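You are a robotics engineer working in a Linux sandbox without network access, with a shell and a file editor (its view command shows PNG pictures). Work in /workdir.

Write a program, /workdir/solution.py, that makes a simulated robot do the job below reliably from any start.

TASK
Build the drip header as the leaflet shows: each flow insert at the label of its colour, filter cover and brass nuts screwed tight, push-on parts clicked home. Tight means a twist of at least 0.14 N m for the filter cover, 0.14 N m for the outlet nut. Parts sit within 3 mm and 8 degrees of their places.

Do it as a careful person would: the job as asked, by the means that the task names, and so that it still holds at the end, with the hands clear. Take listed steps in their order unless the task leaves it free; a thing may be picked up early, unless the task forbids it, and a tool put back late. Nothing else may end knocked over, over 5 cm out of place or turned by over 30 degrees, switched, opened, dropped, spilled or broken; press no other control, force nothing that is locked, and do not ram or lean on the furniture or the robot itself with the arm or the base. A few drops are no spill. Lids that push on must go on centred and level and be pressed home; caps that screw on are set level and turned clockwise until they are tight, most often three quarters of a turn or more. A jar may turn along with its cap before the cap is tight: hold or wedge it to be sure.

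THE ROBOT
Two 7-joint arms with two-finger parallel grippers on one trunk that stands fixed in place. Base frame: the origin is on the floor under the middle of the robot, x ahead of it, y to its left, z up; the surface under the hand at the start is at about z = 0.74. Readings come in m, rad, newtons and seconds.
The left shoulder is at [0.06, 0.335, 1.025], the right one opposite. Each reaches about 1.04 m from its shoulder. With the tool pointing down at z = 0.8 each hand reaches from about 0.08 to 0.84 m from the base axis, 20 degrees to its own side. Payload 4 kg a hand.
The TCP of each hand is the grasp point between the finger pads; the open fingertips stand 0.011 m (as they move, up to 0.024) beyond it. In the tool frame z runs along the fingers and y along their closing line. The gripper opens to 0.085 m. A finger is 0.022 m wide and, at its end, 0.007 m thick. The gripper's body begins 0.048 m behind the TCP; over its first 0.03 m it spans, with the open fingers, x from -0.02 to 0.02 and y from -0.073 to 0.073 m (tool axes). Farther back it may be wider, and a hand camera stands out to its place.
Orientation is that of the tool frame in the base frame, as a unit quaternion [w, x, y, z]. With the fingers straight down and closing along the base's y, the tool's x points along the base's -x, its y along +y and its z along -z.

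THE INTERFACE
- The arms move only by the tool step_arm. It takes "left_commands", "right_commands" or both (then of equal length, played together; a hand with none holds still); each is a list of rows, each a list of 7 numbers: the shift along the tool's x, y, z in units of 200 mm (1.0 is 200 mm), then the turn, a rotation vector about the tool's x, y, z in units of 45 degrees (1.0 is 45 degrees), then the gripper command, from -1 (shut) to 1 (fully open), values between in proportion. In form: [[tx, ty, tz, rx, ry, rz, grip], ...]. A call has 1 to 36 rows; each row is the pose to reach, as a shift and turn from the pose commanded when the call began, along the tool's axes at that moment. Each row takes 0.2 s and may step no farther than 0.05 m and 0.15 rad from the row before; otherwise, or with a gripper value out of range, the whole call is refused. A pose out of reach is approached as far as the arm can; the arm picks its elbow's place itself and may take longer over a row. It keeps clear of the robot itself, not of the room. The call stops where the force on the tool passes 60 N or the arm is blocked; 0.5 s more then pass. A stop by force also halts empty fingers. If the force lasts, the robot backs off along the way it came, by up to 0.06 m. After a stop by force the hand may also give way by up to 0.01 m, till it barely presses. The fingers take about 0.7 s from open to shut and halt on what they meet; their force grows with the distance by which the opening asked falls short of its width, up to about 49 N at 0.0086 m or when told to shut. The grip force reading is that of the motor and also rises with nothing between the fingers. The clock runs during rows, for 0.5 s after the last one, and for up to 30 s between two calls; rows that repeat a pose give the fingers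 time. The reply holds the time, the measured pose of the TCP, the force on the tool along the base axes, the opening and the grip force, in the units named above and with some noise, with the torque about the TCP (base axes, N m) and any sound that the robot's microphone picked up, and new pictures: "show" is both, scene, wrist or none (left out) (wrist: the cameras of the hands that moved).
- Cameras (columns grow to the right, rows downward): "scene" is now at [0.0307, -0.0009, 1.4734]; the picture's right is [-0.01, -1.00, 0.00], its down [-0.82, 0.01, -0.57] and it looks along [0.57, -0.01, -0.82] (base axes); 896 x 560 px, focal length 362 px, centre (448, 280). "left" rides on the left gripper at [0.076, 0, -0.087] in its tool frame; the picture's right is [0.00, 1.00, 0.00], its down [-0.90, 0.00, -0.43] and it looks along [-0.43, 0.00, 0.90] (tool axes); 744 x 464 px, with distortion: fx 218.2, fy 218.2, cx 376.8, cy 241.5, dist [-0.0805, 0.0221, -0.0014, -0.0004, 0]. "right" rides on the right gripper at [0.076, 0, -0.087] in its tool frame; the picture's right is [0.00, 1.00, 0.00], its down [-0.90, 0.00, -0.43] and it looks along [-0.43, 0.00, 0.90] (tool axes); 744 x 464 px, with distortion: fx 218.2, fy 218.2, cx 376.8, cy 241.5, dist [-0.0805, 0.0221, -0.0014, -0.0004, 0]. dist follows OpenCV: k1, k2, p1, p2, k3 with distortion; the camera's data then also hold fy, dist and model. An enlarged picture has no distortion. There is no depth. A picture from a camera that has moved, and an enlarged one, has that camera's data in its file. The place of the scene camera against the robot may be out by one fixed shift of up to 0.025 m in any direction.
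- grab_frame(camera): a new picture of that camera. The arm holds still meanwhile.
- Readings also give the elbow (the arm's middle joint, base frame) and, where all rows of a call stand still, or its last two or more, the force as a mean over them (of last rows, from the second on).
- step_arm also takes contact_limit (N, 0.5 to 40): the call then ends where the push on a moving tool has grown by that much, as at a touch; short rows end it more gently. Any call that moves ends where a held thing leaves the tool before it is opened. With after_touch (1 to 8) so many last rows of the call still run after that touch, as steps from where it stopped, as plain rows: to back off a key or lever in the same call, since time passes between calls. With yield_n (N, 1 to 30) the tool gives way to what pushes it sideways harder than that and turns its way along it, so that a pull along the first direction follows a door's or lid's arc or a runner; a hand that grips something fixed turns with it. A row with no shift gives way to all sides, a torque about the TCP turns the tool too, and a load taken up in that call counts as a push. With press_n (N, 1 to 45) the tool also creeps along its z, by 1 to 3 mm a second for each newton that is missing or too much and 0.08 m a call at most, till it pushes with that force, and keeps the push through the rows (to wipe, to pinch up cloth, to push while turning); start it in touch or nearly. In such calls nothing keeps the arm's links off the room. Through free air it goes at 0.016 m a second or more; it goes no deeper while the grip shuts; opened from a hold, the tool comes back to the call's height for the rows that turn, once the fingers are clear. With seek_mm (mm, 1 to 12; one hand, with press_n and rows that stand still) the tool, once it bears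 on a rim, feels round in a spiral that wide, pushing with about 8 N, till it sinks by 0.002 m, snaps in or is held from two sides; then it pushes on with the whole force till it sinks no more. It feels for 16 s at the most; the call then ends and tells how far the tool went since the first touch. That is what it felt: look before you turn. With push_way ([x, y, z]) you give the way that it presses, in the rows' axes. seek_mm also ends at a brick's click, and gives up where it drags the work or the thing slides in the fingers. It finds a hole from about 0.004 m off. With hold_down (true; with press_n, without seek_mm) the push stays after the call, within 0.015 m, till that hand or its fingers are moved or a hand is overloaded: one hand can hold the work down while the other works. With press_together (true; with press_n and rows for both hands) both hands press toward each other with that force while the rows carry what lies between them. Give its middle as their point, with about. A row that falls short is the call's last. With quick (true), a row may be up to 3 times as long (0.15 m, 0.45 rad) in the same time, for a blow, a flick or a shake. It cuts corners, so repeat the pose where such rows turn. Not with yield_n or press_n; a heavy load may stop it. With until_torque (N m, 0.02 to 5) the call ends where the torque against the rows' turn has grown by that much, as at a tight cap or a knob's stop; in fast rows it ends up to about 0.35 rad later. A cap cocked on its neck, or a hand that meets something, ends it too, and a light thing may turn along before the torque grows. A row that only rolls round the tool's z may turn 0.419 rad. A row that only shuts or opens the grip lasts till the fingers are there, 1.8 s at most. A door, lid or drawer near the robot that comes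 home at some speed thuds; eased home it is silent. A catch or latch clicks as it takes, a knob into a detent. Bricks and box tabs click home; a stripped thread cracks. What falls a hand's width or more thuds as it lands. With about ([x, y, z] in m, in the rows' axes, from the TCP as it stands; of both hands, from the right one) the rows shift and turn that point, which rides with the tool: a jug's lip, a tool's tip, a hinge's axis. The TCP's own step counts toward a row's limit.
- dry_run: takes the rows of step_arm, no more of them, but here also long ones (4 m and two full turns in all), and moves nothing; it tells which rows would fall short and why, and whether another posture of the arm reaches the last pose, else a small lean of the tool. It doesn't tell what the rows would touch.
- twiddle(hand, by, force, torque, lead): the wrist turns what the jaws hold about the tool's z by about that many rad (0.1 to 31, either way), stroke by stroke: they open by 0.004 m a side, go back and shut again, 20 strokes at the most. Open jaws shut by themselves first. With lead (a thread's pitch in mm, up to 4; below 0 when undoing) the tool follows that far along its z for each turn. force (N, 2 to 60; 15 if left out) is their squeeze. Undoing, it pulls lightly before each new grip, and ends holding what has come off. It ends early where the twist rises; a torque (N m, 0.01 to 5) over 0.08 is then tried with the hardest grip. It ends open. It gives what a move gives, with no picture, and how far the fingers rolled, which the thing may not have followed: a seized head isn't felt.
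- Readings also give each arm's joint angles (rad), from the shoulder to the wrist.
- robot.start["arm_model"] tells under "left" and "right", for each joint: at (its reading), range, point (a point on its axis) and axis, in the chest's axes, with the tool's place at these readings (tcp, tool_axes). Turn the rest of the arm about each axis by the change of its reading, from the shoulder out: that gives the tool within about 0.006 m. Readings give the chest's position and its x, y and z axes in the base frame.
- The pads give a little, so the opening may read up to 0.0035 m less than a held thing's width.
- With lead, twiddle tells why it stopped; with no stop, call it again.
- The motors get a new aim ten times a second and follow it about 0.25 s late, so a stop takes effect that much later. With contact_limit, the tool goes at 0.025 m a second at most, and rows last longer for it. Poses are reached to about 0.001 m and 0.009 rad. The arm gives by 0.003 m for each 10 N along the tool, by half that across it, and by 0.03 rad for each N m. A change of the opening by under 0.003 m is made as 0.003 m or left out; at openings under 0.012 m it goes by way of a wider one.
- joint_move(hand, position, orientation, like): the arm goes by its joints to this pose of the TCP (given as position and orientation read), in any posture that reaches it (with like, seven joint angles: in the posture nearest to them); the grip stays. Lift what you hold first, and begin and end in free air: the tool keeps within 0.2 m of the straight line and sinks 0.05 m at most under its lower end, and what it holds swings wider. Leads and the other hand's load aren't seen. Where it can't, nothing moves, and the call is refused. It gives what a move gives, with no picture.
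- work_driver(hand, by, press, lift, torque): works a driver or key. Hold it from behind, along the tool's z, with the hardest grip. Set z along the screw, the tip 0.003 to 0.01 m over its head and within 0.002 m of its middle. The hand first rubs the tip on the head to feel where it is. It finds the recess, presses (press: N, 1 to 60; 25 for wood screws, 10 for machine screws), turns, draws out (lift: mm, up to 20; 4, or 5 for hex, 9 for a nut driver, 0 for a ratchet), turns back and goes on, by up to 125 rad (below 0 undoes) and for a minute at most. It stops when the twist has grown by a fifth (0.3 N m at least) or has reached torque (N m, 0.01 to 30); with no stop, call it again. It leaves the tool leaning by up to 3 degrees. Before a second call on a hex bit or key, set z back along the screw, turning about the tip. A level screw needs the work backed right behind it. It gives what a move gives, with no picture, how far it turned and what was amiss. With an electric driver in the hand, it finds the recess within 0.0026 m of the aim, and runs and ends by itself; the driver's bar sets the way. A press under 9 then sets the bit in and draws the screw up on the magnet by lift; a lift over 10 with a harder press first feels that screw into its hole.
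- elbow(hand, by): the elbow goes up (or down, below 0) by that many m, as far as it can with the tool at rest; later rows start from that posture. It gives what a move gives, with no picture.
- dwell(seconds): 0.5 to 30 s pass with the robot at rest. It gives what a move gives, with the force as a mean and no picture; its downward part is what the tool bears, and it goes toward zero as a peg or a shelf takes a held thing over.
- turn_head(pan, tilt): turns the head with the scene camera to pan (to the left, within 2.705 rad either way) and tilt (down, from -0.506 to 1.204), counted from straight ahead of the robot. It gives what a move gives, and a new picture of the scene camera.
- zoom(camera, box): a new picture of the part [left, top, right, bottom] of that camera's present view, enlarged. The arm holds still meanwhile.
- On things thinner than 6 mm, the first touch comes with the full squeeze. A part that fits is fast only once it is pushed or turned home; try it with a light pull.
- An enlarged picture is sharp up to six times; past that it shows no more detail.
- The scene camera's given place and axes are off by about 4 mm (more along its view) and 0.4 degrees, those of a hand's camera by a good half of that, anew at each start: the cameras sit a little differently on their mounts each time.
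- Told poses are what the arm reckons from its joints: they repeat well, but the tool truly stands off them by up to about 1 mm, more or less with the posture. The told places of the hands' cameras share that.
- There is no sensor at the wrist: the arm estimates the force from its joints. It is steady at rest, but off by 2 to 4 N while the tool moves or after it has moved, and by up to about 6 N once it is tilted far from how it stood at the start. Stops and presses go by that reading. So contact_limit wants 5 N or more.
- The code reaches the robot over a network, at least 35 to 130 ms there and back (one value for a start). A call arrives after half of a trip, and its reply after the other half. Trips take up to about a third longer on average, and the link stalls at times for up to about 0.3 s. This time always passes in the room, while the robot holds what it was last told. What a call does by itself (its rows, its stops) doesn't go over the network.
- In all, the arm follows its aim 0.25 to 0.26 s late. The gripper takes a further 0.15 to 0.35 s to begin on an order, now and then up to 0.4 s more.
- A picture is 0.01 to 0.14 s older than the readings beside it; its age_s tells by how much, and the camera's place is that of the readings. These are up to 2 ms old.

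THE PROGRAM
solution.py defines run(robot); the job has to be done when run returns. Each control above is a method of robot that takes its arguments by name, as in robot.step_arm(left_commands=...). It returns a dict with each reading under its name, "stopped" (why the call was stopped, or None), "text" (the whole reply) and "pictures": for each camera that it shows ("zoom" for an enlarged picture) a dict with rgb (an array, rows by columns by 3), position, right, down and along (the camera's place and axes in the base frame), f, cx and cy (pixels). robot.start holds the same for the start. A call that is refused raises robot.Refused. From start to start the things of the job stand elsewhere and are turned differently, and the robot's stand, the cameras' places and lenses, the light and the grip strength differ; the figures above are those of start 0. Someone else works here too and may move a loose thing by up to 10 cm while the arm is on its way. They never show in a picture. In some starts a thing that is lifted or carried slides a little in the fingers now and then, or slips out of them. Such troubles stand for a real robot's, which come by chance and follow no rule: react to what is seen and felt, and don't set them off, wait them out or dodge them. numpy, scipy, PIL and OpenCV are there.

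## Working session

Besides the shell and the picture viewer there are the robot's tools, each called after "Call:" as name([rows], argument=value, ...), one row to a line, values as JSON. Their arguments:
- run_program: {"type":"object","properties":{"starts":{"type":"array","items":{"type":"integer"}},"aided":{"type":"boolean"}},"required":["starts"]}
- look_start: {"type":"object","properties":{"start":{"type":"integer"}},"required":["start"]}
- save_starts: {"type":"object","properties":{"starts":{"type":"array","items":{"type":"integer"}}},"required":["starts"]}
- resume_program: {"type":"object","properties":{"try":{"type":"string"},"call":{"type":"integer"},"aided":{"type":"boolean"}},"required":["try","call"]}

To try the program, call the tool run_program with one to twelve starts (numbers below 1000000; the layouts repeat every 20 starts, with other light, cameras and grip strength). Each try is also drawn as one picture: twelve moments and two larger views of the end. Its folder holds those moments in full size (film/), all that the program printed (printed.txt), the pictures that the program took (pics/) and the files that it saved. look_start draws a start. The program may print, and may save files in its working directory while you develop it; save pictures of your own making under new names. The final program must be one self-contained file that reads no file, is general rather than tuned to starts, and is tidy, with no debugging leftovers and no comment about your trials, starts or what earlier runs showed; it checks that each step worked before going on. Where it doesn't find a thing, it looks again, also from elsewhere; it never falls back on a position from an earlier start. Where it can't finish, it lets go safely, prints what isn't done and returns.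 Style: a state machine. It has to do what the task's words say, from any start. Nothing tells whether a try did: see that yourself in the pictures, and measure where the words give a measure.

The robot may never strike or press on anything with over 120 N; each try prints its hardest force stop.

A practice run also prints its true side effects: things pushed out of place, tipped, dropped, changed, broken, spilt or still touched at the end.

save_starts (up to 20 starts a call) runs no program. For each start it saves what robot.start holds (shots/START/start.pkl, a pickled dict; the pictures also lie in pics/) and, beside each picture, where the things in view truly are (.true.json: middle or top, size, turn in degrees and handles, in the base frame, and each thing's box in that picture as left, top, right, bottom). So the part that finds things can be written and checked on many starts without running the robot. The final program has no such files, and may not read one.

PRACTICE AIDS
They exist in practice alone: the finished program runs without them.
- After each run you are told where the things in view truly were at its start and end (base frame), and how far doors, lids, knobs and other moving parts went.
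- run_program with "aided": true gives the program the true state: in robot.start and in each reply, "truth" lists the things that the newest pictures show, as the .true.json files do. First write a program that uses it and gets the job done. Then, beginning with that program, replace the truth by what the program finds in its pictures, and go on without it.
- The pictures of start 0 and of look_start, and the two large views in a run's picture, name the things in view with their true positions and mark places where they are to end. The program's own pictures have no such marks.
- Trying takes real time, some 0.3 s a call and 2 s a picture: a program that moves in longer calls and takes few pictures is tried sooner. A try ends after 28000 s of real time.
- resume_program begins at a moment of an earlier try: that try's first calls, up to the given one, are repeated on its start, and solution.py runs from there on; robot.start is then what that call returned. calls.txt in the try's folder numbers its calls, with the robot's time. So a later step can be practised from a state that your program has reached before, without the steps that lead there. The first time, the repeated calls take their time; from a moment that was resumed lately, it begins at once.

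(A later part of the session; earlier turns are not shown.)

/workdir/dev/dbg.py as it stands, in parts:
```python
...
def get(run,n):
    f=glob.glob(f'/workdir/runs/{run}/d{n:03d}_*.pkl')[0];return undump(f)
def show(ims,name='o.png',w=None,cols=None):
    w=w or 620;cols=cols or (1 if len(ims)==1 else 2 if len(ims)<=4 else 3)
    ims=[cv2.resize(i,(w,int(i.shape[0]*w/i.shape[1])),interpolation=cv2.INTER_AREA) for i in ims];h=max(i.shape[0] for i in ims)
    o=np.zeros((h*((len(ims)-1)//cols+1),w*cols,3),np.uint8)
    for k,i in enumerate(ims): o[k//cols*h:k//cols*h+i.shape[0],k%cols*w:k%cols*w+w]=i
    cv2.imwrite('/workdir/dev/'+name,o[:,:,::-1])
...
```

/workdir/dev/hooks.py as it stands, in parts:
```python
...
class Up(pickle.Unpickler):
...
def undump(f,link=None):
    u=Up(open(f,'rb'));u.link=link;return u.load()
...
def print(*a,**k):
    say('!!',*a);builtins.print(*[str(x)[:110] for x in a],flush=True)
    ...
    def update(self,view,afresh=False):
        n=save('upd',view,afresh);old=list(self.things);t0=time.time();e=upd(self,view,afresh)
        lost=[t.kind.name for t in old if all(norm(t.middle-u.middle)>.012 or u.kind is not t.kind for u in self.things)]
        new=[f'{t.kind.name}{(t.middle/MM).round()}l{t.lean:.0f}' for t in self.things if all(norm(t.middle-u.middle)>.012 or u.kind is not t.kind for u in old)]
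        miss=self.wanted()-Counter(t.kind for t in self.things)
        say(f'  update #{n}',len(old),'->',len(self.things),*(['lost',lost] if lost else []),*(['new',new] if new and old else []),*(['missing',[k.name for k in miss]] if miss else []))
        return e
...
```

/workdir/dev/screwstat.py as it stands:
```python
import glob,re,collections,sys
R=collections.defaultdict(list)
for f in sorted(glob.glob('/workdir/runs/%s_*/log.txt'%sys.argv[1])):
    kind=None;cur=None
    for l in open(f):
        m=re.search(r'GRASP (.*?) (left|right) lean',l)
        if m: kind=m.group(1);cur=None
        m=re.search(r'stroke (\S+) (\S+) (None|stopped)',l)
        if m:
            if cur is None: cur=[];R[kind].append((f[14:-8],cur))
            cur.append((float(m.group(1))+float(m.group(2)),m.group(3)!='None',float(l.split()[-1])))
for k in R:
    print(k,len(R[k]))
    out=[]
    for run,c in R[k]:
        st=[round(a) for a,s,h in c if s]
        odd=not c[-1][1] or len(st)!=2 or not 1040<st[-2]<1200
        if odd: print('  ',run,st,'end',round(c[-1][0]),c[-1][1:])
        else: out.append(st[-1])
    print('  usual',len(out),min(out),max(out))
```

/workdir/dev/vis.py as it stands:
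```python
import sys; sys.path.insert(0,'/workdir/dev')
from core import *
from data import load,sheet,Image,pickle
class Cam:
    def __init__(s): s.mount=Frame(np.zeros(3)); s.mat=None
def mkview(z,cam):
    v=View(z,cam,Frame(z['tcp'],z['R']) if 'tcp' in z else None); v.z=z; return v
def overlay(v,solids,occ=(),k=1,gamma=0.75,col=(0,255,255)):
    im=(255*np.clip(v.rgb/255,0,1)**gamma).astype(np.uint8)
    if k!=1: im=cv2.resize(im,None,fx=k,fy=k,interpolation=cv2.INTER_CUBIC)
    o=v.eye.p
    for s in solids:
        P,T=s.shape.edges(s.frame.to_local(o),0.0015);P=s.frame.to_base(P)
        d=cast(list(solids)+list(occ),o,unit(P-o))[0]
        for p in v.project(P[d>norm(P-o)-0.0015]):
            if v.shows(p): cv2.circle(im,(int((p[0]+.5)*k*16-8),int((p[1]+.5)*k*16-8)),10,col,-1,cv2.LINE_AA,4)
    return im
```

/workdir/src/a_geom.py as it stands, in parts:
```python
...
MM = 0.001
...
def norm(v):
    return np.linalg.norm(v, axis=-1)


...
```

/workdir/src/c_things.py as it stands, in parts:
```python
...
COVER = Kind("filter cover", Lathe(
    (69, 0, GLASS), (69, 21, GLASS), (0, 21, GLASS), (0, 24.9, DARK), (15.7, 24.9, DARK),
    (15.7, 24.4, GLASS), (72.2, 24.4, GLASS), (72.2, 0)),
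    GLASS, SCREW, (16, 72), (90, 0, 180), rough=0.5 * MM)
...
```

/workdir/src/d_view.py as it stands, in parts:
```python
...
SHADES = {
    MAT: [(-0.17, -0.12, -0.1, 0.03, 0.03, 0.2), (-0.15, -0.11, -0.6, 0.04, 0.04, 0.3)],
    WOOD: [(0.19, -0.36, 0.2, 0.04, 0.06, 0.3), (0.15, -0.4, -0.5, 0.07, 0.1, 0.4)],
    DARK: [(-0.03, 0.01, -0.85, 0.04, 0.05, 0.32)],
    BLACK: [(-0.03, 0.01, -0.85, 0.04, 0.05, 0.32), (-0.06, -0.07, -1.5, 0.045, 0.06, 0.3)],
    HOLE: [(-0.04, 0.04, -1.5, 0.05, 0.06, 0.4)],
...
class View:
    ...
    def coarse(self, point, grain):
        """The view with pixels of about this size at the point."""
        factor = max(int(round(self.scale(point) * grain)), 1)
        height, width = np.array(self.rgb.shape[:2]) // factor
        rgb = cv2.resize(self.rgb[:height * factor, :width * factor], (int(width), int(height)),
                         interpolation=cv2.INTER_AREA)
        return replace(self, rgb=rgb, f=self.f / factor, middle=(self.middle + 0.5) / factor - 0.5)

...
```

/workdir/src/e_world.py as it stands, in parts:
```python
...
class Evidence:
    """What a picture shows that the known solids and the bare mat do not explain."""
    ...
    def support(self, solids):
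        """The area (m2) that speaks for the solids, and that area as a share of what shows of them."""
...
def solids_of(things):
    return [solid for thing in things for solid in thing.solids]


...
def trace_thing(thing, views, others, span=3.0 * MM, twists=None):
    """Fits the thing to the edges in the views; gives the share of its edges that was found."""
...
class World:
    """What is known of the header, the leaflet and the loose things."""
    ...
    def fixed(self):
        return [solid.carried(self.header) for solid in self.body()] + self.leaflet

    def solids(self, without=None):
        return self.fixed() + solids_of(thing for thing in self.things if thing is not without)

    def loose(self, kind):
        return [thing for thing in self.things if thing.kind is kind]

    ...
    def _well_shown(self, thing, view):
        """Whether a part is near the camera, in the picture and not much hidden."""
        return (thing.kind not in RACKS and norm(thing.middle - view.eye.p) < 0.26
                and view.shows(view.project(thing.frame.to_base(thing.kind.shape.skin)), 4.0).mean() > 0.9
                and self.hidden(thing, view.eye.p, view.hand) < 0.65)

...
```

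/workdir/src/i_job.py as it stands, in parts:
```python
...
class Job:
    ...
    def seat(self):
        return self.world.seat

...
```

Call:
run_program(starts=[200,202,205,208,213,214,215,217,212,216,211,206])

```text
start 200: the program ran to its end; ended at 1910 s after 997 calls; force stops 0; side effects: none; picture: runs/022_start200/film.png
truly, at the start (base frame, m): filter screen middle [0.664, 0.255, 0.773], turned -122.0 degrees; pressure cartridge middle [0.469, 0.168, 0.758], turned 96.0 degrees; blue flow insert middle [0.568, 0.079, 0.756], turned 79.0 degrees; yellow flow insert middle [0.519, 0.197, 0.756], turned -106.0 degrees; green flow insert middle [0.559, -0.029, 0.756], turned -41.0 degrees; orange flow insert middle [0.404, 0.02, 0.756], turned 162.0 degrees; filter cover middle [0.438, 0.377, 0.763], turned -8.0 degrees; cartridge cap middle [0.674, 0.44, 0.757], turned -65.0 degrees; pressure gauge middle [0.379, 0.215, 0.76], turned 136.0 degrees; air vent middle [0.457, 0.248, 0.751], turned 131.0 degrees; valve handwheel middle [0.439, 0.088, 0.748], turned -2.0 degrees; valve handwheel middle [0.729, -0.304, 0.748], turned 3.0 degrees; valve handwheel middle [0.713, -0.231, 0.748], turned -169.0 degrees; valve handwheel middle [0.416, -0.101, 0.748], turned 69.0 degrees; outlet nut middle [0.515, -0.115, 0.754], turned -11.0 degrees; outlet nut middle [0.35, -0.102, 0.754], turned -9.0 degrees
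truly, at the end (base frame, m): filter screen middle [0.722, 0.12, 0.825], turned 180.0 degrees; pressure cartridge middle [0.722, 0.06, 0.808], turned -113.0 degrees; blue flow insert middle [0.624, 0.025, 0.8], turned 4.0 degrees; yellow flow insert middle [0.624, -0.035, 0.8], turned -166.0 degrees; green flow insert middle [0.624, -0.095, 0.8], turned 154.0 degrees; orange flow insert middle [0.624, -0.154, 0.8], turned 147.0 degrees; filter cover middle [0.722, 0.12, 0.828], turned 123.0 degrees; cartridge cap middle [0.722, 0.06, 0.811], turned 126.0 degrees; pressure gauge middle [0.722, -0.065, 0.809], turned 17.0 degrees; air vent middle [0.722, -0.185, 0.811], turned 89.0 degrees; valve handwheel middle [0.676, -0.035, 0.796], turned 12.0 degrees; valve handwheel middle [0.676, 0.025, 0.796], turned 153.0 degrees; valve handwheel middle [0.676, -0.155, 0.796], turned -154.0 degrees; valve handwheel middle [0.676, -0.095, 0.796], turned 127.0 degrees; outlet nut middle [0.624, 0.025, 0.812], turned -14.0 degrees; outlet nut middle [0.624, -0.095, 0.812], turned -163.0 degrees
The drip header is built.
END real 1804 cpu 134 troubles 0

start 202: the program ran to its end; ended at 1959 s after 1024 calls; force stops 0; side effects: none; picture: runs/022_start202/film.png
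truly, at the start (base frame, m): filter screen middle [0.487, 0.328, 0.773], turned 162.0 degrees; pressure cartridge middle [0.586, 0.281, 0.758], turned -62.0 degrees; blue flow insert middle [0.528, 0.128, 0.762], turned -90.0 degrees; yellow flow insert middle [0.485, 0.199, 0.756], turned -93.0 degrees; green flow insert middle [0.564, -0.056, 0.756], turned -74.0 degrees; orange flow insert middle [0.569, 0.183, 0.756], turned 107.0 degrees; filter cover middle [0.421, 0.401, 0.763], turned 45.0 degrees; cartridge cap middle [0.403, 0.181, 0.757], turned -97.0 degrees; pressure gauge middle [0.599, 0.387, 0.755], turned -72.0 degrees; air vent middle [0.454, 0.238, 0.752], turned -75.0 degrees; valve handwheel middle [0.561, -0.142, 0.748], turned 63.0 degrees; valve handwheel middle [0.474, 0.055, 0.748], turned -56.0 degrees; valve handwheel middle [0.422, -0.058, 0.748], turned 0.0 degrees; valve handwheel middle [0.508, -0.313, 0.748], turned 177.0 degrees; outlet nut middle [0.511, -0.014, 0.754], turned 139.0 degrees; outlet nut middle [0.654, -0.248, 0.754], turned 85.0 degrees
truly, at the end (base frame, m): filter screen middle [0.722, 0.17, 0.825], turned 117.0 degrees; pressure cartridge middle [0.722, 0.11, 0.808], turned -77.0 degrees; blue flow insert middle [0.624, 0.074, 0.8], turned -150.0 degrees; yellow flow insert middle [0.624, 0.015, 0.8], turned 147.0 degrees; green flow insert middle [0.624, -0.046, 0.8], turned -90.0 degrees; orange flow insert middle [0.625, -0.105, 0.8], turned -13.0 degrees; filter cover middle [0.722, 0.17, 0.828], turned 150.0 degrees; cartridge cap middle [0.722, 0.11, 0.811], turned 179.0 degrees; pressure gauge middle [0.722, -0.015, 0.809], turned -164.0 degrees; air vent middle [0.722, -0.135, 0.811], turned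 76.0 degrees; valve handwheel middle [0.676, 0.015, 0.796], turned 3.0 degrees; valve handwheel middle [0.676, 0.075, 0.796], turned -41.0 degrees; valve handwheel middle [0.676, -0.105, 0.796], turned -14.0 degrees; valve handwheel middle [0.676, -0.045, 0.796], turned 102.0 degrees; outlet nut middle [0.624, 0.075, 0.812], turned -135.0 degrees; outlet nut middle [0.624, -0.105, 0.812], turned -164.0 degrees
The drip header is built.
END real 1892 cpu 157 troubles 0

start 205: the program ran to its end; ended at 1870 s after 967 calls; force stops 0; side effects: none; picture: runs/022_start205/film.png
truly, at the start (base frame, m): filter screen middle [0.694, 0.366, 0.773], turned 156.0 degrees; pressure cartridge middle [0.507, 0.438, 0.758], turned -58.0 degrees; blue flow insert middle [0.492, 0.17, 0.762], turned -110.0 degrees; yellow flow insert middle [0.642, 0.341, 0.756], turned 42.0 degrees; green flow insert middle [0.526, 0.063, 0.756], turned -158.0 degrees; orange flow insert middle [0.506, 0.212, 0.762], turned -110.0 degrees; filter cover middle [0.405, 0.442, 0.763], turned -84.0 degrees; cartridge cap middle [0.496, -0.005, 0.757], turned 141.0 degrees; pressure gauge middle [0.353, 0.137, 0.76], turned -117.0 degrees; air vent middle [0.581, 0.521, 0.751], turned 131.0 degrees; valve handwheel middle [0.688, -0.168, 0.748], turned -86.0 degrees; valve handwheel middle [0.305, -0.073, 0.748], turned -155.0 degrees; valve handwheel middle [0.312, -0.285, 0.748], turned -167.0 degrees; valve handwheel middle [0.459, -0.241, 0.748], turned 81.0 degrees; outlet nut middle [0.429, 0.015, 0.768], turned -62.0 degrees; outlet nut middle [0.58, -0.204, 0.754], turned -102.0 degrees
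truly, at the end (base frame, m): filter screen middle [0.722, 0.22, 0.825], turned -99.0 degrees; pressure cartridge middle [0.722, 0.16, 0.808], turned -75.0 degrees; blue flow insert middle [0.624, 0.125, 0.8], turned -5.0 degrees; yellow flow insert middle [0.624, 0.065, 0.8], turned 43.0 degrees; green flow insert middle [0.624, 0.005, 0.8], turned -157.0 degrees; orange flow insert middle [0.624, -0.056, 0.8], turned -125.0 degrees; filter cover middle [0.722, 0.22, 0.828], turned 31.0 degrees; cartridge cap middle [0.722, 0.16, 0.811], turned 150.0 degrees; pressure gauge middle [0.722, 0.035, 0.809], turned 123.0 degrees; air vent middle [0.722, -0.085, 0.811], turned 109.0 degrees; valve handwheel middle [0.676, 0.065, 0.796], turned -176.0 degrees; valve handwheel middle [0.676, 0.005, 0.796], turned 70.0 degrees; valve handwheel middle [0.676, -0.055, 0.796], turned 119.0 degrees; valve handwheel middle [0.676, 0.125, 0.796], turned 96.0 degrees; outlet nut middle [0.624, 0.125, 0.812], turned -33.0 degrees; outlet nut middle [0.624, -0.055, 0.812], turned -30.0 degrees
The drip header is built.
END real 1745 cpu 141 troubles 0

start 208: the program ran to its end; ended at 2076 s after 1078 calls; force stops 0; side effects: none; picture: runs/022_start208/film.png
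truly, at the start (base frame, m): filter screen middle [0.491, 0.251, 0.773], turned -103.0 degrees; pressure cartridge middle [0.598, -0.133, 0.758], turned -118.0 degrees; blue flow insert middle [0.618, 0.127, 0.756], turned -175.0 degrees; yellow flow insert middle [0.474, 0.202, 0.756], turned 97.0 degrees; green flow insert middle [0.578, 0.084, 0.762], turned -90.0 degrees; orange flow insert middle [0.658, 0.232, 0.756], turned 14.0 degrees; filter cover middle [0.383, 0.239, 0.763], turned 177.0 degrees; cartridge cap middle [0.385, 0.016, 0.757], turned -156.0 degrees; pressure gauge middle [0.469, 0.135, 0.76], turned -148.0 degrees; air vent middle [0.613, 0.453, 0.751], turned -146.0 degrees; valve handwheel middle [0.532, -0.132, 0.748], turned 15.0 degrees; valve handwheel middle [0.59, -0.412, 0.748], turned 70.0 degrees; valve handwheel middle [0.375, -0.071, 0.748], turned 37.0 degrees; valve handwheel middle [0.482, -0.313, 0.748], turned -141.0 degrees; outlet nut middle [0.54, -0.057, 0.754], turned -106.0 degrees; outlet nut middle [0.641, -0.193, 0.754], turned 162.0 degrees
truly, at the end (base frame, m): filter screen middle [0.772, 0.17, 0.825], turned -72.0 degrees; pressure cartridge middle [0.772, 0.109, 0.808], turned -59.0 degrees; blue flow insert middle [0.674, 0.075, 0.8], turned -145.0 degrees; yellow flow insert middle [0.674, 0.014, 0.8], turned 81.0 degrees; green flow insert middle [0.674, -0.045, 0.8], turned -134.0 degrees; orange flow insert middle [0.674, -0.106, 0.8], turned 58.0 degrees; filter cover middle [0.772, 0.17, 0.828], turned 141.0 degrees; cartridge cap middle [0.772, 0.11, 0.811], turned 161.0 degrees; pressure gauge middle [0.772, -0.015, 0.809], turned 106.0 degrees; air vent middle [0.772, -0.135, 0.811],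 turned 120.0 degrees; valve handwheel middle [0.726, 0.075, 0.796], turned 120.0 degrees; valve handwheel middle [0.726, -0.045, 0.796], turned 40.0 degrees; valve handwheel middle [0.726, 0.015, 0.796], turned 113.0 degrees; valve handwheel middle [0.726, -0.105, 0.796], turned -66.0 degrees; outlet nut middle [0.674, 0.075, 0.812], turned 30.0 degrees; outlet nut middle [0.674, -0.045, 0.812], turned -179.0 degrees
The drip header is built.
END real 1920 cpu 160 troubles 0

start 213: the program ran to its end; ended at 1937 s after 982 calls; force stops 0; side effects: none; picture: runs/022_start213/film.png
truly, at the start (base frame, m): filter screen middle [0.402, 0.036, 0.773], turned -129.0 degrees; pressure cartridge middle [0.433, -0.025, 0.758], turned 23.0 degrees; blue flow insert middle [0.521, 0.017, 0.756], turned 143.0 degrees; yellow flow insert middle [0.569, 0.198, 0.756], turned 133.0 degrees; green flow insert middle [0.559, 0.027, 0.756], turned -160.0 degrees; orange flow insert middle [0.466, 0.049, 0.756], turned 77.0 degrees; filter cover middle [0.304, 0.107, 0.763], turned -142.0 degrees; cartridge cap middle [0.496, 0.413, 0.757], turned 157.0 degrees; pressure gauge middle [0.49, 0.3, 0.76], turned -155.0 degrees; air vent middle [0.417, 0.442, 0.751], turned -115.0 degrees; valve handwheel middle [0.536, -0.346, 0.748], turned 98.0 degrees; valve handwheel middle [0.521, -0.025, 0.748], turned -29.0 degrees; valve handwheel middle [0.31, -0.183, 0.748], turned 18.0 degrees; valve handwheel middle [0.449, -0.182, 0.748], turned 147.0 degrees; outlet nut middle [0.548, -0.124, 0.754], turned 180.0 degrees; outlet nut middle [0.49, -0.102, 0.754], turned 164.0 degrees
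truly, at the end (base frame, m): filter screen middle [0.722, 0.169, 0.825], turned -24.0 degrees; pressure cartridge middle [0.722, 0.11, 0.808], turned -82.0 degrees; blue flow insert middle [0.624, 0.074, 0.8], turned 144.0 degrees; yellow flow insert middle [0.624, 0.014, 0.8], turned 163.0 degrees; green flow insert middle [0.624, -0.046, 0.8], turned -176.0 degrees; orange flow insert middle [0.624, -0.105, 0.8], turned 32.0 degrees; filter cover middle [0.722, 0.17, 0.828], turned 160.0 degrees; cartridge cap middle [0.722, 0.11, 0.811], turned 149.0 degrees; pressure gauge middle [0.722, -0.015, 0.809], turned -109.0 degrees; air vent middle [0.722, -0.135, 0.811], turned 87.0 degrees; valve handwheel middle [0.676, -0.045, 0.796], turned 52.0 degrees; valve handwheel middle [0.676, 0.075, 0.796], turned 141.0 degrees; valve handwheel middle [0.676, -0.105, 0.796], turned 93.0 degrees; valve handwheel middle [0.676, 0.015, 0.796], turned 42.0 degrees; outlet nut middle [0.624, -0.045, 0.812], turned -135.0 degrees; outlet nut middle [0.624, 0.075, 0.812], turned 29.0 degrees
The drip header is built.
END real 1835 cpu 151 troubles 0

start 214: the program ran to its end; ended at 1861 s after 980 calls; force stops 0; side effects: none; picture: runs/022_start214/film.png
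truly, at the start (base frame, m): filter screen middle [0.376, -0.165, 0.773], turned -154.0 degrees; pressure cartridge middle [0.461, -0.094, 0.758], turned 143.0 degrees; blue flow insert middle [0.496, 0.05, 0.756], turned -99.0 degrees; yellow flow insert middle [0.659, 0.219, 0.756], turned -146.0 degrees; green flow insert middle [0.521, -0.055, 0.756], turned -164.0 degrees; orange flow insert middle [0.62, 0.2, 0.756], turned 29.0 degrees; filter cover middle [0.43, 0.344, 0.763], turned 102.0 degrees; cartridge cap middle [0.351, 0.102, 0.757], turned -94.0 degrees; pressure gauge middle [0.289, 0.196, 0.76], turned -128.0 degrees; air vent middle [0.696, 0.347, 0.752], turned 124.0 degrees; valve handwheel middle [0.444, 0.135, 0.748], turned 19.0 degrees; valve handwheel middle [0.411, -0.248, 0.748], turned 31.0 degrees; valve handwheel middle [0.446, 0.021, 0.748], turned 77.0 degrees; valve handwheel middle [0.465, -0.342, 0.748], turned 38.0 degrees; outlet nut middle [0.539, -0.156, 0.754], turned -145.0 degrees; outlet nut middle [0.546, -0.239, 0.754], turned 57.0 degrees
truly, at the end (base frame, m): filter screen middle [0.722, 0.119, 0.825], turned -33.0 degrees; pressure cartridge middle [0.722, 0.059, 0.808], turned -51.0 degrees; blue flow insert middle [0.624, 0.025, 0.8], turned -174.0 degrees; yellow flow insert middle [0.624, -0.036, 0.8], turned -26.0 degrees; green flow insert middle [0.624, -0.095, 0.8], turned 151.0 degrees; orange flow insert middle [0.624, -0.156, 0.8], turned 44.0 degrees; filter cover middle [0.722, 0.12, 0.828], turned 134.0 degrees; cartridge cap middle [0.722, 0.06, 0.811], turned 179.0 degrees; pressure gauge middle [0.722, -0.065, 0.809], turned 127.0 degrees; air vent middle [0.722, -0.185, 0.811], turned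 -90.0 degrees; valve handwheel middle [0.676, -0.035, 0.796], turned -119.0 degrees; valve handwheel middle [0.676, -0.155, 0.796], turned 121.0 degrees; valve handwheel middle [0.676, 0.025, 0.796], turned -102.0 degrees; valve handwheel middle [0.676, -0.095, 0.796], turned 128.0 degrees; outlet nut middle [0.624, -0.035, 0.812], turned 178.0 degrees; outlet nut middle [0.624, -0.095, 0.812], turned 178.0 degrees
GRASP: the air vent is not in the fingers as it should be
The drip header is built.
END real 1763 cpu 140 troubles 1

start 215: the program ran to its end; ended at 1897 s after 1010 calls; force stops 0; side effects: none; picture: runs/022_start215/film.png
truly, at the start (base frame, m): filter screen middle [0.476, 0.348, 0.773], turned 101.0 degrees; pressure cartridge middle [0.552, -0.048, 0.758], turned 17.0 degrees; blue flow insert middle [0.572, 0.041, 0.756], turned -12.0 degrees; yellow flow insert middle [0.572, 0.156, 0.756], turned 84.0 degrees; green flow insert middle [0.458, -0.039, 0.756], turned -116.0 degrees; orange flow insert middle [0.528, 0.122, 0.762], turned -90.0 degrees; filter cover middle [0.551, 0.402, 0.763], turned 55.0 degrees; cartridge cap middle [0.382, 0.025, 0.757], turned -16.0 degrees; pressure gauge middle [0.66, 0.268, 0.76], turned -130.0 degrees; air vent middle [0.465, 0.091, 0.751], turned 128.0 degrees; valve handwheel middle [0.547, -0.437, 0.748], turned 74.0 degrees; valve handwheel middle [0.381, -0.031, 0.748], turned -100.0 degrees; valve handwheel middle [0.45, -0.28, 0.748], turned 172.0 degrees; valve handwheel middle [0.506, -0.326, 0.748], turned 88.0 degrees; outlet nut middle [0.449, -0.107, 0.754], turned 77.0 degrees; outlet nut middle [0.47, -0.192, 0.754], turned -57.0 degrees
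truly, at the end (base frame, m): filter screen middle [0.722, 0.12, 0.825], turned 41.0 degrees; pressure cartridge middle [0.722, 0.06, 0.808], turned -117.0 degrees; blue flow insert middle [0.624, 0.025, 0.8], turned 33.0 degrees; yellow flow insert middle [0.624, -0.035, 0.8], turned 130.0 degrees; green flow insert middle [0.624, -0.096, 0.8], turned -176.0 degrees; orange flow insert middle [0.625, -0.155, 0.8], turned -135.0 degrees; filter cover middle [0.722, 0.12, 0.828], turned 119.0 degrees; cartridge cap middle [0.722, 0.06, 0.811], turned 179.0 degrees; pressure gauge middle [0.722, -0.065, 0.809], turned -127.0 degrees; air vent middle [0.722, -0.185, 0.811], turned 106.0 degrees; valve handwheel middle [0.676, -0.035, 0.796], turned -60.0 degrees; valve handwheel middle [0.676, 0.025, 0.796], turned 106.0 degrees; valve handwheel middle [0.676, -0.155, 0.796], turned -128.0 degrees; valve handwheel middle [0.676, -0.095, 0.796], turned 177.0 degrees; outlet nut middle [0.624, 0.025, 0.812], turned -4.0 degrees; outlet nut middle [0.624, -0.095, 0.812], turned 28.0 degrees
The drip header is built.
END real 1820 cpu 149 troubles 0

start 217: the program ran to its end; ended at 1898 s after 980 calls; force stops 0; side effects: none; picture: runs/022_start217/film.png
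truly, at the start (base frame, m): filter screen middle [0.409, 0.093, 0.773], turned 108.0 degrees; pressure cartridge middle [0.413, -0.075, 0.758], turned -165.0 degrees; blue flow insert middle [0.466, 0.064, 0.756], turned -152.0 degrees; yellow flow insert middle [0.474, 0.32, 0.756], turned 42.0 degrees; green flow insert middle [0.43, -0.006, 0.756], turned -30.0 degrees; orange flow insert middle [0.698, 0.235, 0.756], turned -68.0 degrees; filter cover middle [0.33, 0.304, 0.763], turned -125.0 degrees; cartridge cap middle [0.38, 0.222, 0.757], turned 112.0 degrees; pressure gauge middle [0.54, 0.383, 0.76], turned -134.0 degrees; air vent middle [0.71, 0.304, 0.751], turned 142.0 degrees; valve handwheel middle [0.507, 0.207, 0.748], turned 17.0 degrees; valve handwheel middle [0.522, -0.175, 0.748], turned 170.0 degrees; valve handwheel middle [0.761, -0.416, 0.748], turned -32.0 degrees; valve handwheel middle [0.498, -0.068, 0.748], turned 159.0 degrees; outlet nut middle [0.527, -0.001, 0.754], turned -162.0 degrees; outlet nut middle [0.592, -0.087, 0.754], turned -130.0 degrees
truly, at the end (base frame, m): filter screen middle [0.773, 0.17, 0.825], turned -57.0 degrees; pressure cartridge middle [0.772, 0.11, 0.808], turned -75.0 degrees; blue flow insert middle [0.674, 0.075, 0.8], turned -47.0 degrees; yellow flow insert middle [0.674, 0.014, 0.8], turned 27.0 degrees; green flow insert middle [0.674, -0.045, 0.8], turned -75.0 degrees; orange flow insert middle [0.674, -0.105, 0.8], turned -38.0 degrees; filter cover middle [0.772, 0.17, 0.828], turned 135.0 degrees; cartridge cap middle [0.772, 0.11, 0.811], turned 120.0 degrees; pressure gauge middle [0.772, -0.015, 0.809], turned -104.0 degrees; air vent middle [0.772, -0.135, 0.811], turned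 120.0 degrees; valve handwheel middle [0.726, -0.105, 0.796], turned -117.0 degrees; valve handwheel middle [0.726, 0.015, 0.796], turned -56.0 degrees; valve handwheel middle [0.726, -0.045, 0.796], turned -108.0 degrees; valve handwheel middle [0.726, 0.075, 0.796], turned -67.0 degrees; outlet nut middle [0.674, -0.045, 0.812], turned -45.0 degrees; outlet nut middle [0.674, 0.015, 0.812], turned 16.0 degrees
The drip header is built.
END real 1767 cpu 126 troubles 0

start 212: the program ran to its end; ended at 2044 s after 1047 calls; force stops 0; side effects: none; picture: runs/022_start212/film.png
truly, at the start (base frame, m): filter screen middle [0.56, 0.299, 0.773], turned -64.0 degrees; pressure cartridge middle [0.702, 0.381, 0.758], turned 116.0 degrees; blue flow insert middle [0.618, 0.043, 0.762], turned -92.0 degrees; yellow flow insert middle [0.791, 0.226, 0.756], turned 67.0 degrees; green flow insert middle [0.658, -0.123, 0.756], turned -103.0 degrees; orange flow insert middle [0.672, 0.103, 0.756], turned 51.0 degrees; filter cover middle [0.414, 0.169, 0.763], turned 132.0 degrees; cartridge cap middle [0.443, 0.074, 0.757], turned 145.0 degrees; pressure gauge middle [0.47, -0.032, 0.76], turned -121.0 degrees; air vent middle [0.718, 0.224, 0.751], turned 167.0 degrees; valve handwheel middle [0.564, -0.07, 0.748], turned 118.0 degrees; valve handwheel middle [0.536, -0.133, 0.748], turned 75.0 degrees; valve handwheel middle [0.493, -0.286, 0.748], turned -107.0 degrees; valve handwheel middle [0.417, -0.417, 0.748], turned -138.0 degrees; outlet nut middle [0.663, -0.234, 0.755], turned 139.0 degrees; outlet nut middle [0.75, -0.282, 0.754], turned 109.0 degrees
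truly, at the end (base frame, m): filter screen middle [0.822, 0.07, 0.825], turned -4.0 degrees; pressure cartridge middle [0.822, 0.01, 0.808], turned -169.0 degrees; blue flow insert middle [0.724, -0.025, 0.8], turned 29.0 degrees; yellow flow insert middle [0.724, -0.085, 0.8], turned 82.0 degrees; green flow insert middle [0.724, -0.146, 0.8], turned -149.0 degrees; orange flow insert middle [0.724, -0.205, 0.8], turned 20.0 degrees; filter cover middle [0.822, 0.07, 0.828], turned 121.0 degrees; cartridge cap middle [0.822, 0.01, 0.811], turned 116.0 degrees; pressure gauge middle [0.822, -0.115, 0.809], turned 148.0 degrees; air vent middle [0.822, -0.235, 0.811], turned 113.0 degrees; valve handwheel middle [0.776, -0.025, 0.796], turned 58.0 degrees; valve handwheel middle [0.776, -0.085, 0.796], turned 162.0 degrees; valve handwheel middle [0.776, -0.145, 0.796], turned 176.0 degrees; valve handwheel middle [0.776, -0.205, 0.796], turned 14.0 degrees; outlet nut middle [0.724, -0.145, 0.812], turned 16.0 degrees; outlet nut middle [0.724, -0.205, 0.812], turned 157.0 degrees
GRASP: the fingers met something beside the filter cover
The drip header is built.
END real 1914 cpu 155 troubles 1

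start 216: the program ran to its end; ended at 2047 s after 1086 calls; force stops 0; side effects: none; picture: runs/022_start216/film.png
truly, at the start (base frame, m): filter screen middle [0.549, 0.246, 0.773], turned 84.0 degrees; pressure cartridge middle [0.744, 0.249, 0.758], turned -142.0 degrees; blue flow insert middle [0.621, 0.089, 0.756], turned 119.0 degrees; yellow flow insert middle [0.519, 0.102, 0.756], turned -108.0 degrees; green flow insert middle [0.616, 0.026, 0.756], turned 127.0 degrees; orange flow insert middle [0.51, 0.071, 0.756], turned -96.0 degrees; filter cover middle [0.498, 0.344, 0.763], turned 172.0 degrees; cartridge cap middle [0.507, 0.021, 0.757], turned -91.0 degrees; pressure gauge middle [0.707, 0.196, 0.76], turned -103.0 degrees; air vent middle [0.441, 0.186, 0.752], turned -19.0 degrees; valve handwheel middle [0.479, -0.23, 0.748], turned -136.0 degrees; valve handwheel middle [0.545, -0.135, 0.748], turned 110.0 degrees; valve handwheel middle [0.499, -0.04, 0.748], turned -34.0 degrees; valve handwheel middle [0.474, -0.292, 0.748], turned 43.0 degrees; outlet nut middle [0.602, -0.059, 0.754], turned 161.0 degrees; outlet nut middle [0.628, -0.232, 0.755], turned -178.0 degrees
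truly, at the end (base frame, m): filter screen middle [0.772, 0.12, 0.825], turned 144.0 degrees; pressure cartridge middle [0.772, 0.059, 0.808], turned -156.0 degrees; blue flow insert middle [0.674, 0.025, 0.8], turned 0.0 degrees; yellow flow insert middle [0.674, -0.035, 0.8], turned 87.0 degrees; green flow insert middle [0.674, -0.095, 0.8], turned 37.0 degrees; orange flow insert middle [0.674, -0.156, 0.8], turned -111.0 degrees; filter cover middle [0.772, 0.12, 0.828], turned 120.0 degrees; cartridge cap middle [0.772, 0.06, 0.811], turned 156.0 degrees; pressure gauge middle [0.772, -0.065, 0.809], turned -144.0 degrees; air vent middle [0.772, -0.185, 0.811], turned 105.0 degrees; valve handwheel middle [0.726, -0.095, 0.796], turned 75.0 degrees; valve handwheel middle [0.726, 0.025, 0.796], turned 20.0 degrees; valve handwheel middle [0.726, -0.035, 0.796], turned -19.0 degrees; valve handwheel middle [0.726, -0.155, 0.796], turned -107.0 degrees; outlet nut middle [0.674, -0.155, 0.812], turned 179.0 degrees; outlet nut middle [0.674, 0.025, 0.812], turned 28.0 degrees
GRASP: the handwheel is not in the fingers as it should be
The drip header is built.
END real 1968 cpu 154 troubles 1

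start 211: the program ran to its end; ended at 1916 s after 1038 calls; force stops 0; side effects: none; picture: runs/022_start211/film.png
truly, at the start (base frame, m): filter screen middle [0.464, 0.021, 0.773], turned 118.0 degrees; pressure cartridge middle [0.468, -0.222, 0.758], turned -66.0 degrees; blue flow insert middle [0.528, 0.078, 0.762], turned -90.0 degrees; yellow flow insert middle [0.399, 0.083, 0.756], turned -66.0 degrees; green flow insert middle [0.573, 0.114, 0.756], turned 85.0 degrees; orange flow insert middle [0.528, 0.122, 0.762], turned -90.0 degrees; filter cover middle [0.408, 0.368, 0.763], turned -95.0 degrees; cartridge cap middle [0.726, 0.338, 0.757], turned 60.0 degrees; pressure gauge middle [0.503, 0.363, 0.76], turned 87.0 degrees; air vent middle [0.35, 0.205, 0.752], turned -167.0 degrees; valve handwheel middle [0.651, -0.351, 0.748], turned -149.0 degrees; valve handwheel middle [0.368, -0.076, 0.748], turned 129.0 degrees; valve handwheel middle [0.462, -0.321, 0.748], turned 129.0 degrees; valve handwheel middle [0.554, -0.03, 0.748], turned 169.0 degrees; outlet nut middle [0.546, -0.093, 0.754], turned -161.0 degrees; outlet nut middle [0.489, -0.112, 0.754], turned -134.0 degrees
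truly, at the end (base frame, m): filter screen middle [0.722, 0.12, 0.825], turned 59.0 degrees; pressure cartridge middle [0.722, 0.06, 0.808], turned 100.0 degrees; blue flow insert middle [0.624, 0.025, 0.8], turned -165.0 degrees; yellow flow insert middle [0.624, -0.035, 0.8], turned -157.0 degrees; green flow insert middle [0.624, -0.095, 0.8], turned 25.0 degrees; orange flow insert middle [0.624, -0.155, 0.8], turned -150.0 degrees; filter cover middle [0.722, 0.12, 0.828], turned 135.0 degrees; cartridge cap middle [0.722, 0.06, 0.811], turned 136.0 degrees; pressure gauge middle [0.722, -0.065, 0.809], turned 87.0 degrees; air vent middle [0.722, -0.185, 0.811], turned 126.0 degrees; valve handwheel middle [0.676, -0.035, 0.796], turned 77.0 degrees; valve handwheel middle [0.676, -0.155, 0.796], turned -37.0 degrees; valve handwheel middle [0.676, -0.095, 0.796], turned 83.0 degrees; valve handwheel middle [0.676, 0.025, 0.796], turned -176.0 degrees; outlet nut middle [0.624, -0.035, 0.812], turned -45.0 degrees; outlet nut middle [0.624, 0.025, 0.812], turned -150.0 degrees
The drip header is built.
END real 1829 cpu 162 troubles 0

start 206: the program ran to its end; ended at 1972 s after 1028 calls; force stops 0; side effects: none; picture: runs/022_start206/film.png
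truly, at the start (base frame, m): filter screen middle [0.571, -0.05, 0.773], turned 63.0 degrees; pressure cartridge middle [0.496, 0.053, 0.758], turned 81.0 degrees; blue flow insert middle [0.514, 0.138, 0.756], turned -129.0 degrees; yellow flow insert middle [0.678, 0.247, 0.756], turned 168.0 degrees; green flow insert middle [0.598, 0.007, 0.762], turned -87.0 degrees; orange flow insert middle [0.605, 0.217, 0.756], turned -137.0 degrees; filter cover middle [0.39, 0.246, 0.763], turned -124.0 degrees; cartridge cap middle [0.423, 0.337, 0.757], turned 161.0 degrees; pressure gauge middle [0.816, 0.365, 0.76], turned -170.0 degrees; air vent middle [0.491, 0.308, 0.751], turned -140.0 degrees; valve handwheel middle [0.378, -0.025, 0.748], turned -173.0 degrees; valve handwheel middle [0.712, -0.275, 0.748], turned -162.0 degrees; valve handwheel middle [0.437, -0.044, 0.748], turned 119.0 degrees; valve handwheel middle [0.638, -0.192, 0.748], turned 49.0 degrees; outlet nut middle [0.577, -0.107, 0.754], turned -72.0 degrees; outlet nut middle [0.557, -0.24, 0.754], turned -114.0 degrees
truly, at the end (base frame, m): filter screen middle [0.773, 0.169, 0.825], turned 92.0 degrees; pressure cartridge middle [0.772, 0.109, 0.808], turned 155.0 degrees; blue flow insert middle [0.674, 0.074, 0.8], turned 172.0 degrees; yellow flow insert middle [0.674, 0.015, 0.8], turned 152.0 degrees; green flow insert middle [0.674, -0.045, 0.8], turned 106.0 degrees; orange flow insert middle [0.674, -0.105, 0.8], turned -92.0 degrees; filter cover middle [0.772, 0.17, 0.828], turned 117.0 degrees; cartridge cap middle [0.772, 0.11, 0.811], turned 136.0 degrees; pressure gauge middle [0.772, -0.015, 0.809], turned 160.0 degrees; air vent middle [0.772, -0.135, 0.811],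 turned 11.0 degrees; valve handwheel middle [0.726, 0.015, 0.796], turned -82.0 degrees; valve handwheel middle [0.726, -0.105, 0.796], turned 1.0 degrees; valve handwheel middle [0.726, 0.075, 0.796], turned -30.0 degrees; valve handwheel middle [0.726, -0.045, 0.796], turned 4.0 degrees; outlet nut middle [0.674, 0.015, 0.812], turned 12.0 degrees; outlet nut middle [0.674, -0.045, 0.812], turned 165.0 degrees
BRING: the part slipped out of the left hand
The drip header is built.
END real 1884 cpu 149 troubles 1
```

View /workdir/runs/022_start212/film.png

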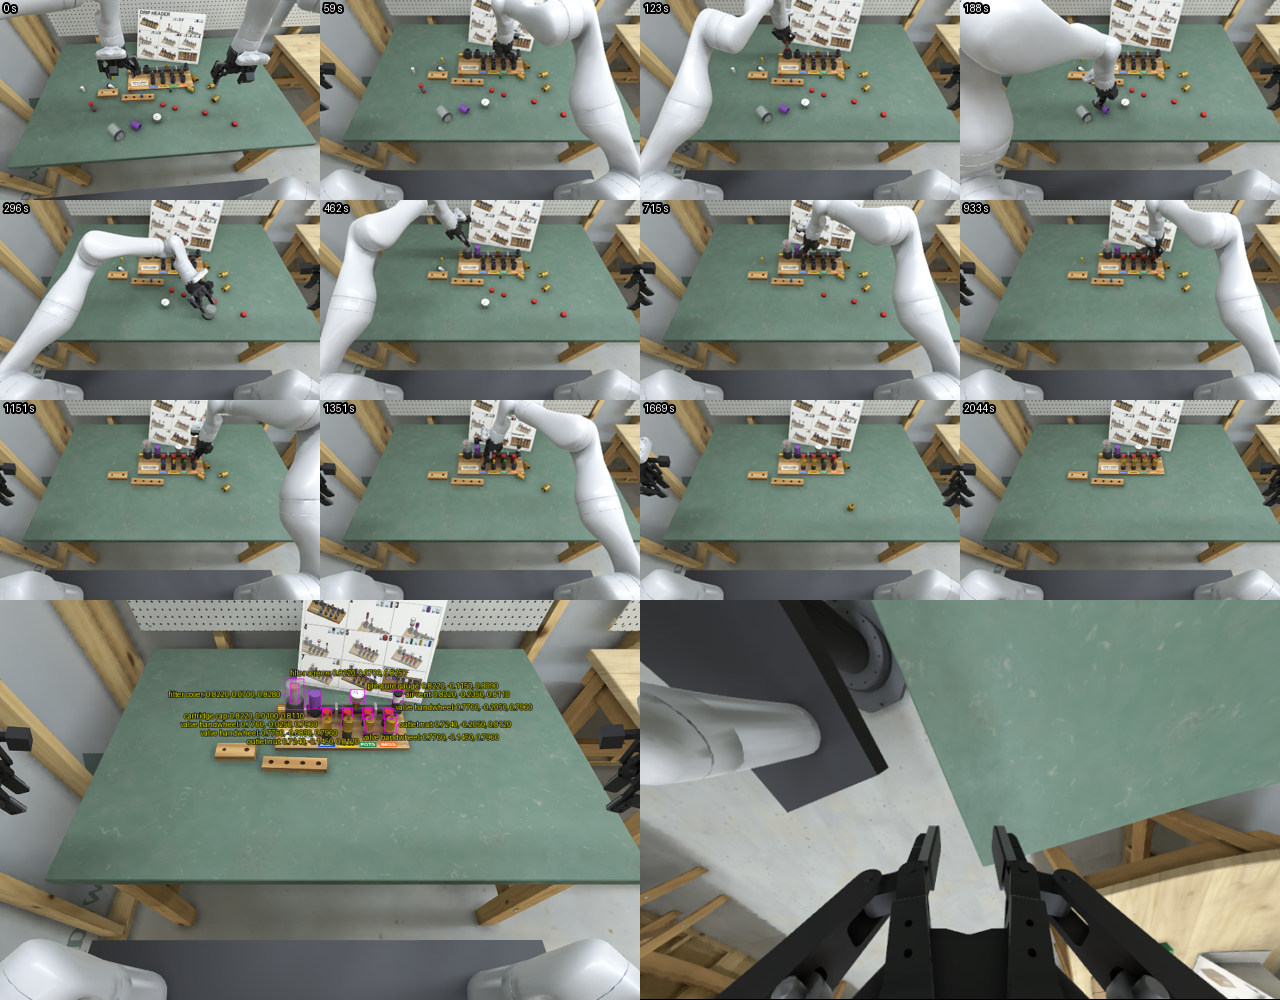

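```bash
cd /workdir; python3 dev/screwstat.py 022; grep -h -A1 " seek " runs/022_*/log.txt | grep -v "^--" | paste - - | awk '{for(i=1;i<=NF;i++){if($i=="seek")a=$(i+1); if($i=="eased")b=$(i+1)}; printf "%s>%s ",a,b}'; echo; grep -h heard runs/022_*/log.txt | sed 's/.*heard//' | sort | uniq -c; grep -h " press .*stopped" runs/022_*/log.txt | cut -c1-150; grep -B2 -A7 '!! GRASP' runs/022_start212/log.txt | cut -c1-160; grep -B2 -A6 '!! GRASP' runs/022_start214/log.txt | cut -c1-160
```

```text
filter cover 12
  usual 12 1082 1102
brass nut 48
   022_start200 [1085, 1121, 1122] end 1122 (True, 0.41)
   022_start213 [1110, 1140, 1170] end 1170 (True, -0.65)
   022_start216 [1111, 1336, 1344] end 1344 (True, -0.06)
   022_start216 [1192, 1223, 1253, 1285, 1286] end 1286 (True, 0.14)
   022_start216 [1173, 1206, 1239, 1273, 1274] end 1274 (True, -0.05)
  usual 43 1080 1157
1.07>1.46 1.3>1.3 1.95>2.14 -1.54>-1.54 0.59>0.49 1.04>0.94 -0.21>0.94 0.45>0.46 1.97>1.92 5.87>5.87 0.35>0.27 1.88>0.27 6.72>6.72 0.4>0.4 -0.16>-0.37 2.27>2.37 1.52>2.37 0.63>0.64 1.99>1.99 1.53>1.99 -0.99>-0.99 -0.11>0.04 2.06>1.96 6.23>1.96 4.84>1.96 0.4>1.96 
     84  snap
[358 714s]   press 40.0 [-0.85  0.33  0.  ] [-0.3 -1.3  0.5] z 854.7 stopped in row 8 (left hand): the arm was blocked; the commanded pose is now the 
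[162 306s]   update #16 17 -> 17 lost ['filter cover'] new ['filter cover[ 366. -281.  765.]l89']
[162 306s] GRASP filter cover left lean 89  looks 2 (0.397,-0.265,0.778) q61 t39 r4 s0.83 -> (0.419,-0.101,0.811) q225 t-50 r0 s0.69 mat 
[167 319s] !! GRASP: the fingers met something beside the filter cover
[167 319s] RECOVER
[171 332s] SURVEY
[175 332s]   update #17 17 -> 17 lost ['filter cover'] new ['filter cover[ 413. -254.  776.]l0']
[178 349s]   update #18 17 -> 17
[178 349s] GRASP filter cover left lean 0  looks 1 (0.420,-0.249,0.811) q78 t30 r0 s0.84 -> (0.813,0.067,0.863) q233 t30 r0 s0.57 seat 75.0
[196 377s]   held #19 [-1.39  0.52  0.02] 2.0deg f0.50 w47.6 
[196 377s]   seat [0.4  0.4  0.01] 0.85
[253 505s]   update #20 16 -> 16
[253 505s] GRASP air vent left lean 85  looks 1 (0.708,0.327,0.772) q142 t-30 r9 s0.95 -> (0.724,-0.165,0.838) q85 t55 r0 s0.80 seat 
[263 518s] !! GRASP: the air vent is not in the fingers as it should be
[263 518s] RECOVER
[266 526s] SURVEY
[270 526s]   update #21 16 -> 16 lost ['air vent'] new ['air vent[722. 232. 751.]l85']
[272 543s]   update #22 16 -> 16
[272 543s] GRASP air vent left lean 85  looks 1 (0.735,0.218,0.770) q139 t5 r-0 s0.44 -> (0.427,0.212,0.770) q52 t5 r-0 s0.97 mat 
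[285 566s]   held #23 [ 0.77 -0.31 -0.  ] 0.2deg f0.66 w24.8 
```

```bash
cd /workdir && export OMP_NUM_THREADS=1 OPENBLAS_NUM_THREADS=1 && grep -B9 '!! GRASP' runs/022_start212/log.txt | cut -c1-170; cat > dev/t1.py <<'E'
from dbg import *
ims=[]
old=World._best_of
def bo(self,guesses,view,evidence,things):
    r=old(self,guesses,view,evidence,things)
    for g in guesses:
        if g.kind is COVER:
            f=trace_thing(replace(g),[view],self.fixed()+solids_of(things));a,s=evidence.support(g.solids)
            print('   ',(g.middle/MM).round(),'lean %.0f found %.2f area %.0f share %.2f'%(g.lean,f,a*1e6,s))
    return r
World._best_of=bo
for n in (15,16):
    d=get('022_start212',n);W,T,v=d[:3]
    if not isinstance(d[3],bool): continue
    print(n,[((t.middle/MM).round(),round(t.lean),t.sure) for t in W.loose(COVER)])
    W.update(v,d[3]);print(' ->',[((t.middle/MM).round(),round(t.lean),t.sure) for t in W.loose(COVER)])
    ims.append(overlay(v,[t.solid for t in W.things],W.fixed()))
show(ims,w=600)
E
cd dev; python3 t1.py
```

```text
[139 254s]   seat [0.17 0.06 0.07] 0.59
[139 254s]   inspect #12 dz -0.7 f1.00
[141 266s]   update #13 17 -> 17 lost ['filter cover'] new ['filter cover[432. 252. 765.]l90']
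[141 266s] GRASP filter cover left lean 90  looks 1 (0.459,0.276,0.776) q201 t-45 r-0 s0.66 -> (0.428,-0.227,0.812) q64 t45 r0 s0.80 mat 
[154 292s]   held #14 [6.32 0.25 0.27] -7.0deg f0.53 w48.8 
[156 294s]   down 4.31
[160 301s]   update #15 17 -> 17
[162 306s]   update #16 17 -> 17 lost ['filter cover'] new ['filter cover[ 366. -281.  765.]l89']
[162 306s] GRASP filter cover left lean 89  looks 2 (0.397,-0.265,0.778) q61 t39 r4 s0.83 -> (0.419,-0.101,0.811) q225 t-50 r0 s0.69 mat 
[167 319s] !! GRASP: the fingers met something beside the filter cover
15 [(array([ 420., -235.,  776.]), 0, True)]
    [ 415. -242.  776.] lean 0 found 1.00 area 2531 share 0.94
    [ 415. -242.  775.] lean 180 found 1.00 area 2510 share 0.90
    [ 418. -238.  776.] lean 0 found 1.00 area 1859 share 0.69
    [ 418. -238.  776.] lean 0 found 1.00 area 1859 share 0.69
 -> [(array([ 415., -242.,  776.]), 0, False)]
16 [(array([ 415., -242.,  776.]), 0, False)]
    [ 370. -284.  765.] lean 89 found 0.37 area 1140 share 0.30
    [ 391. -275.  765.] lean 88 found 0.09 area 1072 share 0.26
    [ 383. -261.  765.] lean 90 found 0.09 area 1004 share 0.25
    [ 415. -242.  776.] lean 0 found 0.61 area 666 share 0.17
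    [ 415. -242.  775.] lean 0 found 0.62 area 667 share 0.17
    [ 415. -242.  775.] lean 0 found 0.62 area 667 share 0.17
 -> [(array([ 370., -284.,  765.]), 89, True)]
```

View /workdir/dev/o.png

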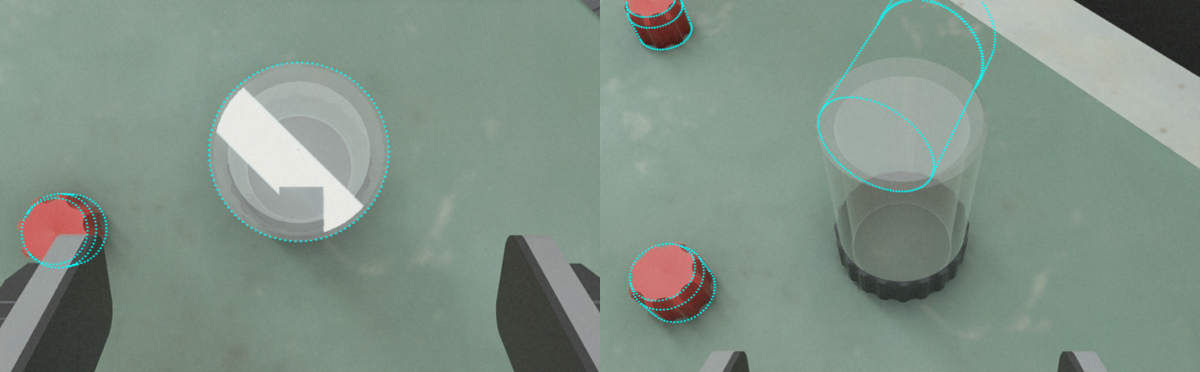

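```bash
cd /workdir && export OMP_NUM_THREADS=1 OPENBLAS_NUM_THREADS=1 && cat > dev/t4.py <<'E'
from dbg import *
import copy
base=list(SHADES[GLASS])
extra=[(-0.04,-0.04,-0.22,0.03,0.03,0.14)]
def res(f,new):
    SHADES[GLASS]=base+extra*new
    W,T,v,af=undump(f);W.update(v,af);ev=None
    c=W.loose(COVER)
    sh=Evidence(v.coarse(c[0].middle,MM),W.solids(without=c[0]),W.mat).support(c[0].solids)[1] if c and c[0].seen_in is v else None
    return W,sh
n=0;S=[]
for run in sorted(glob.glob('/workdir/runs/%s_*'%sys.argv[1])):
    for f in sorted(glob.glob(run+'/d0[012]*_upd.pkl')):
        W,T,v,af=undump(f)
        if W.seats[3].done: break
        if not af and not any(W._well_shown(t,v) for t in W.loose(COVER)) and W.seat.kind is not COVER: continue
        (A,a),(B,b)=res(f,0),res(f,1);n+=1
        if a is not None and b is not None: S.append((a,b,af))
        def only(P,Q): return [f'{t.kind.name}{(t.middle/MM).round()}l{t.lean:.0f}{"" if t.sure else "?"}' for t in P.things if not any(u.kind is t.kind and norm(u.middle-t.middle)<.003 and (abs(u.lean-t.lean)<20 or t.kind.even) and u.sure==t.sure for u in Q.things)]
        if only(A,B) or only(B,A): print(f[14:],af,'old',only(A,B),'new',only(B,A),flush=True)
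S=np.array(S)
for af in (0,1): print(n,'afresh',af,'share old',np.percentile(S[S[:,2]==af,0],[0,10,50]),'new',np.percentile(S[S[:,2]==af,1],[0,10,50]))
E
cd dev; (timeout 560 python3 t4.py 021 > a.txt 2>&1 &) ; timeout 560 python3 t4.py 022 > b.txt 2>&1; sleep 15; cat a.txt b.txt | cut -c1-220
```

```text
022_start212/d016_upd.pkl False old ['filter cover[ 370. -284.  765.]l89'] new ['filter cover[ 373. -278.  765.]l90']
44 afresh 0 share old [0.3  0.74 0.89] new [0.32 0.75 0.89]
44 afresh 1 share old [0.63 0.78 0.84] new [0.65 0.82 0.86]
```

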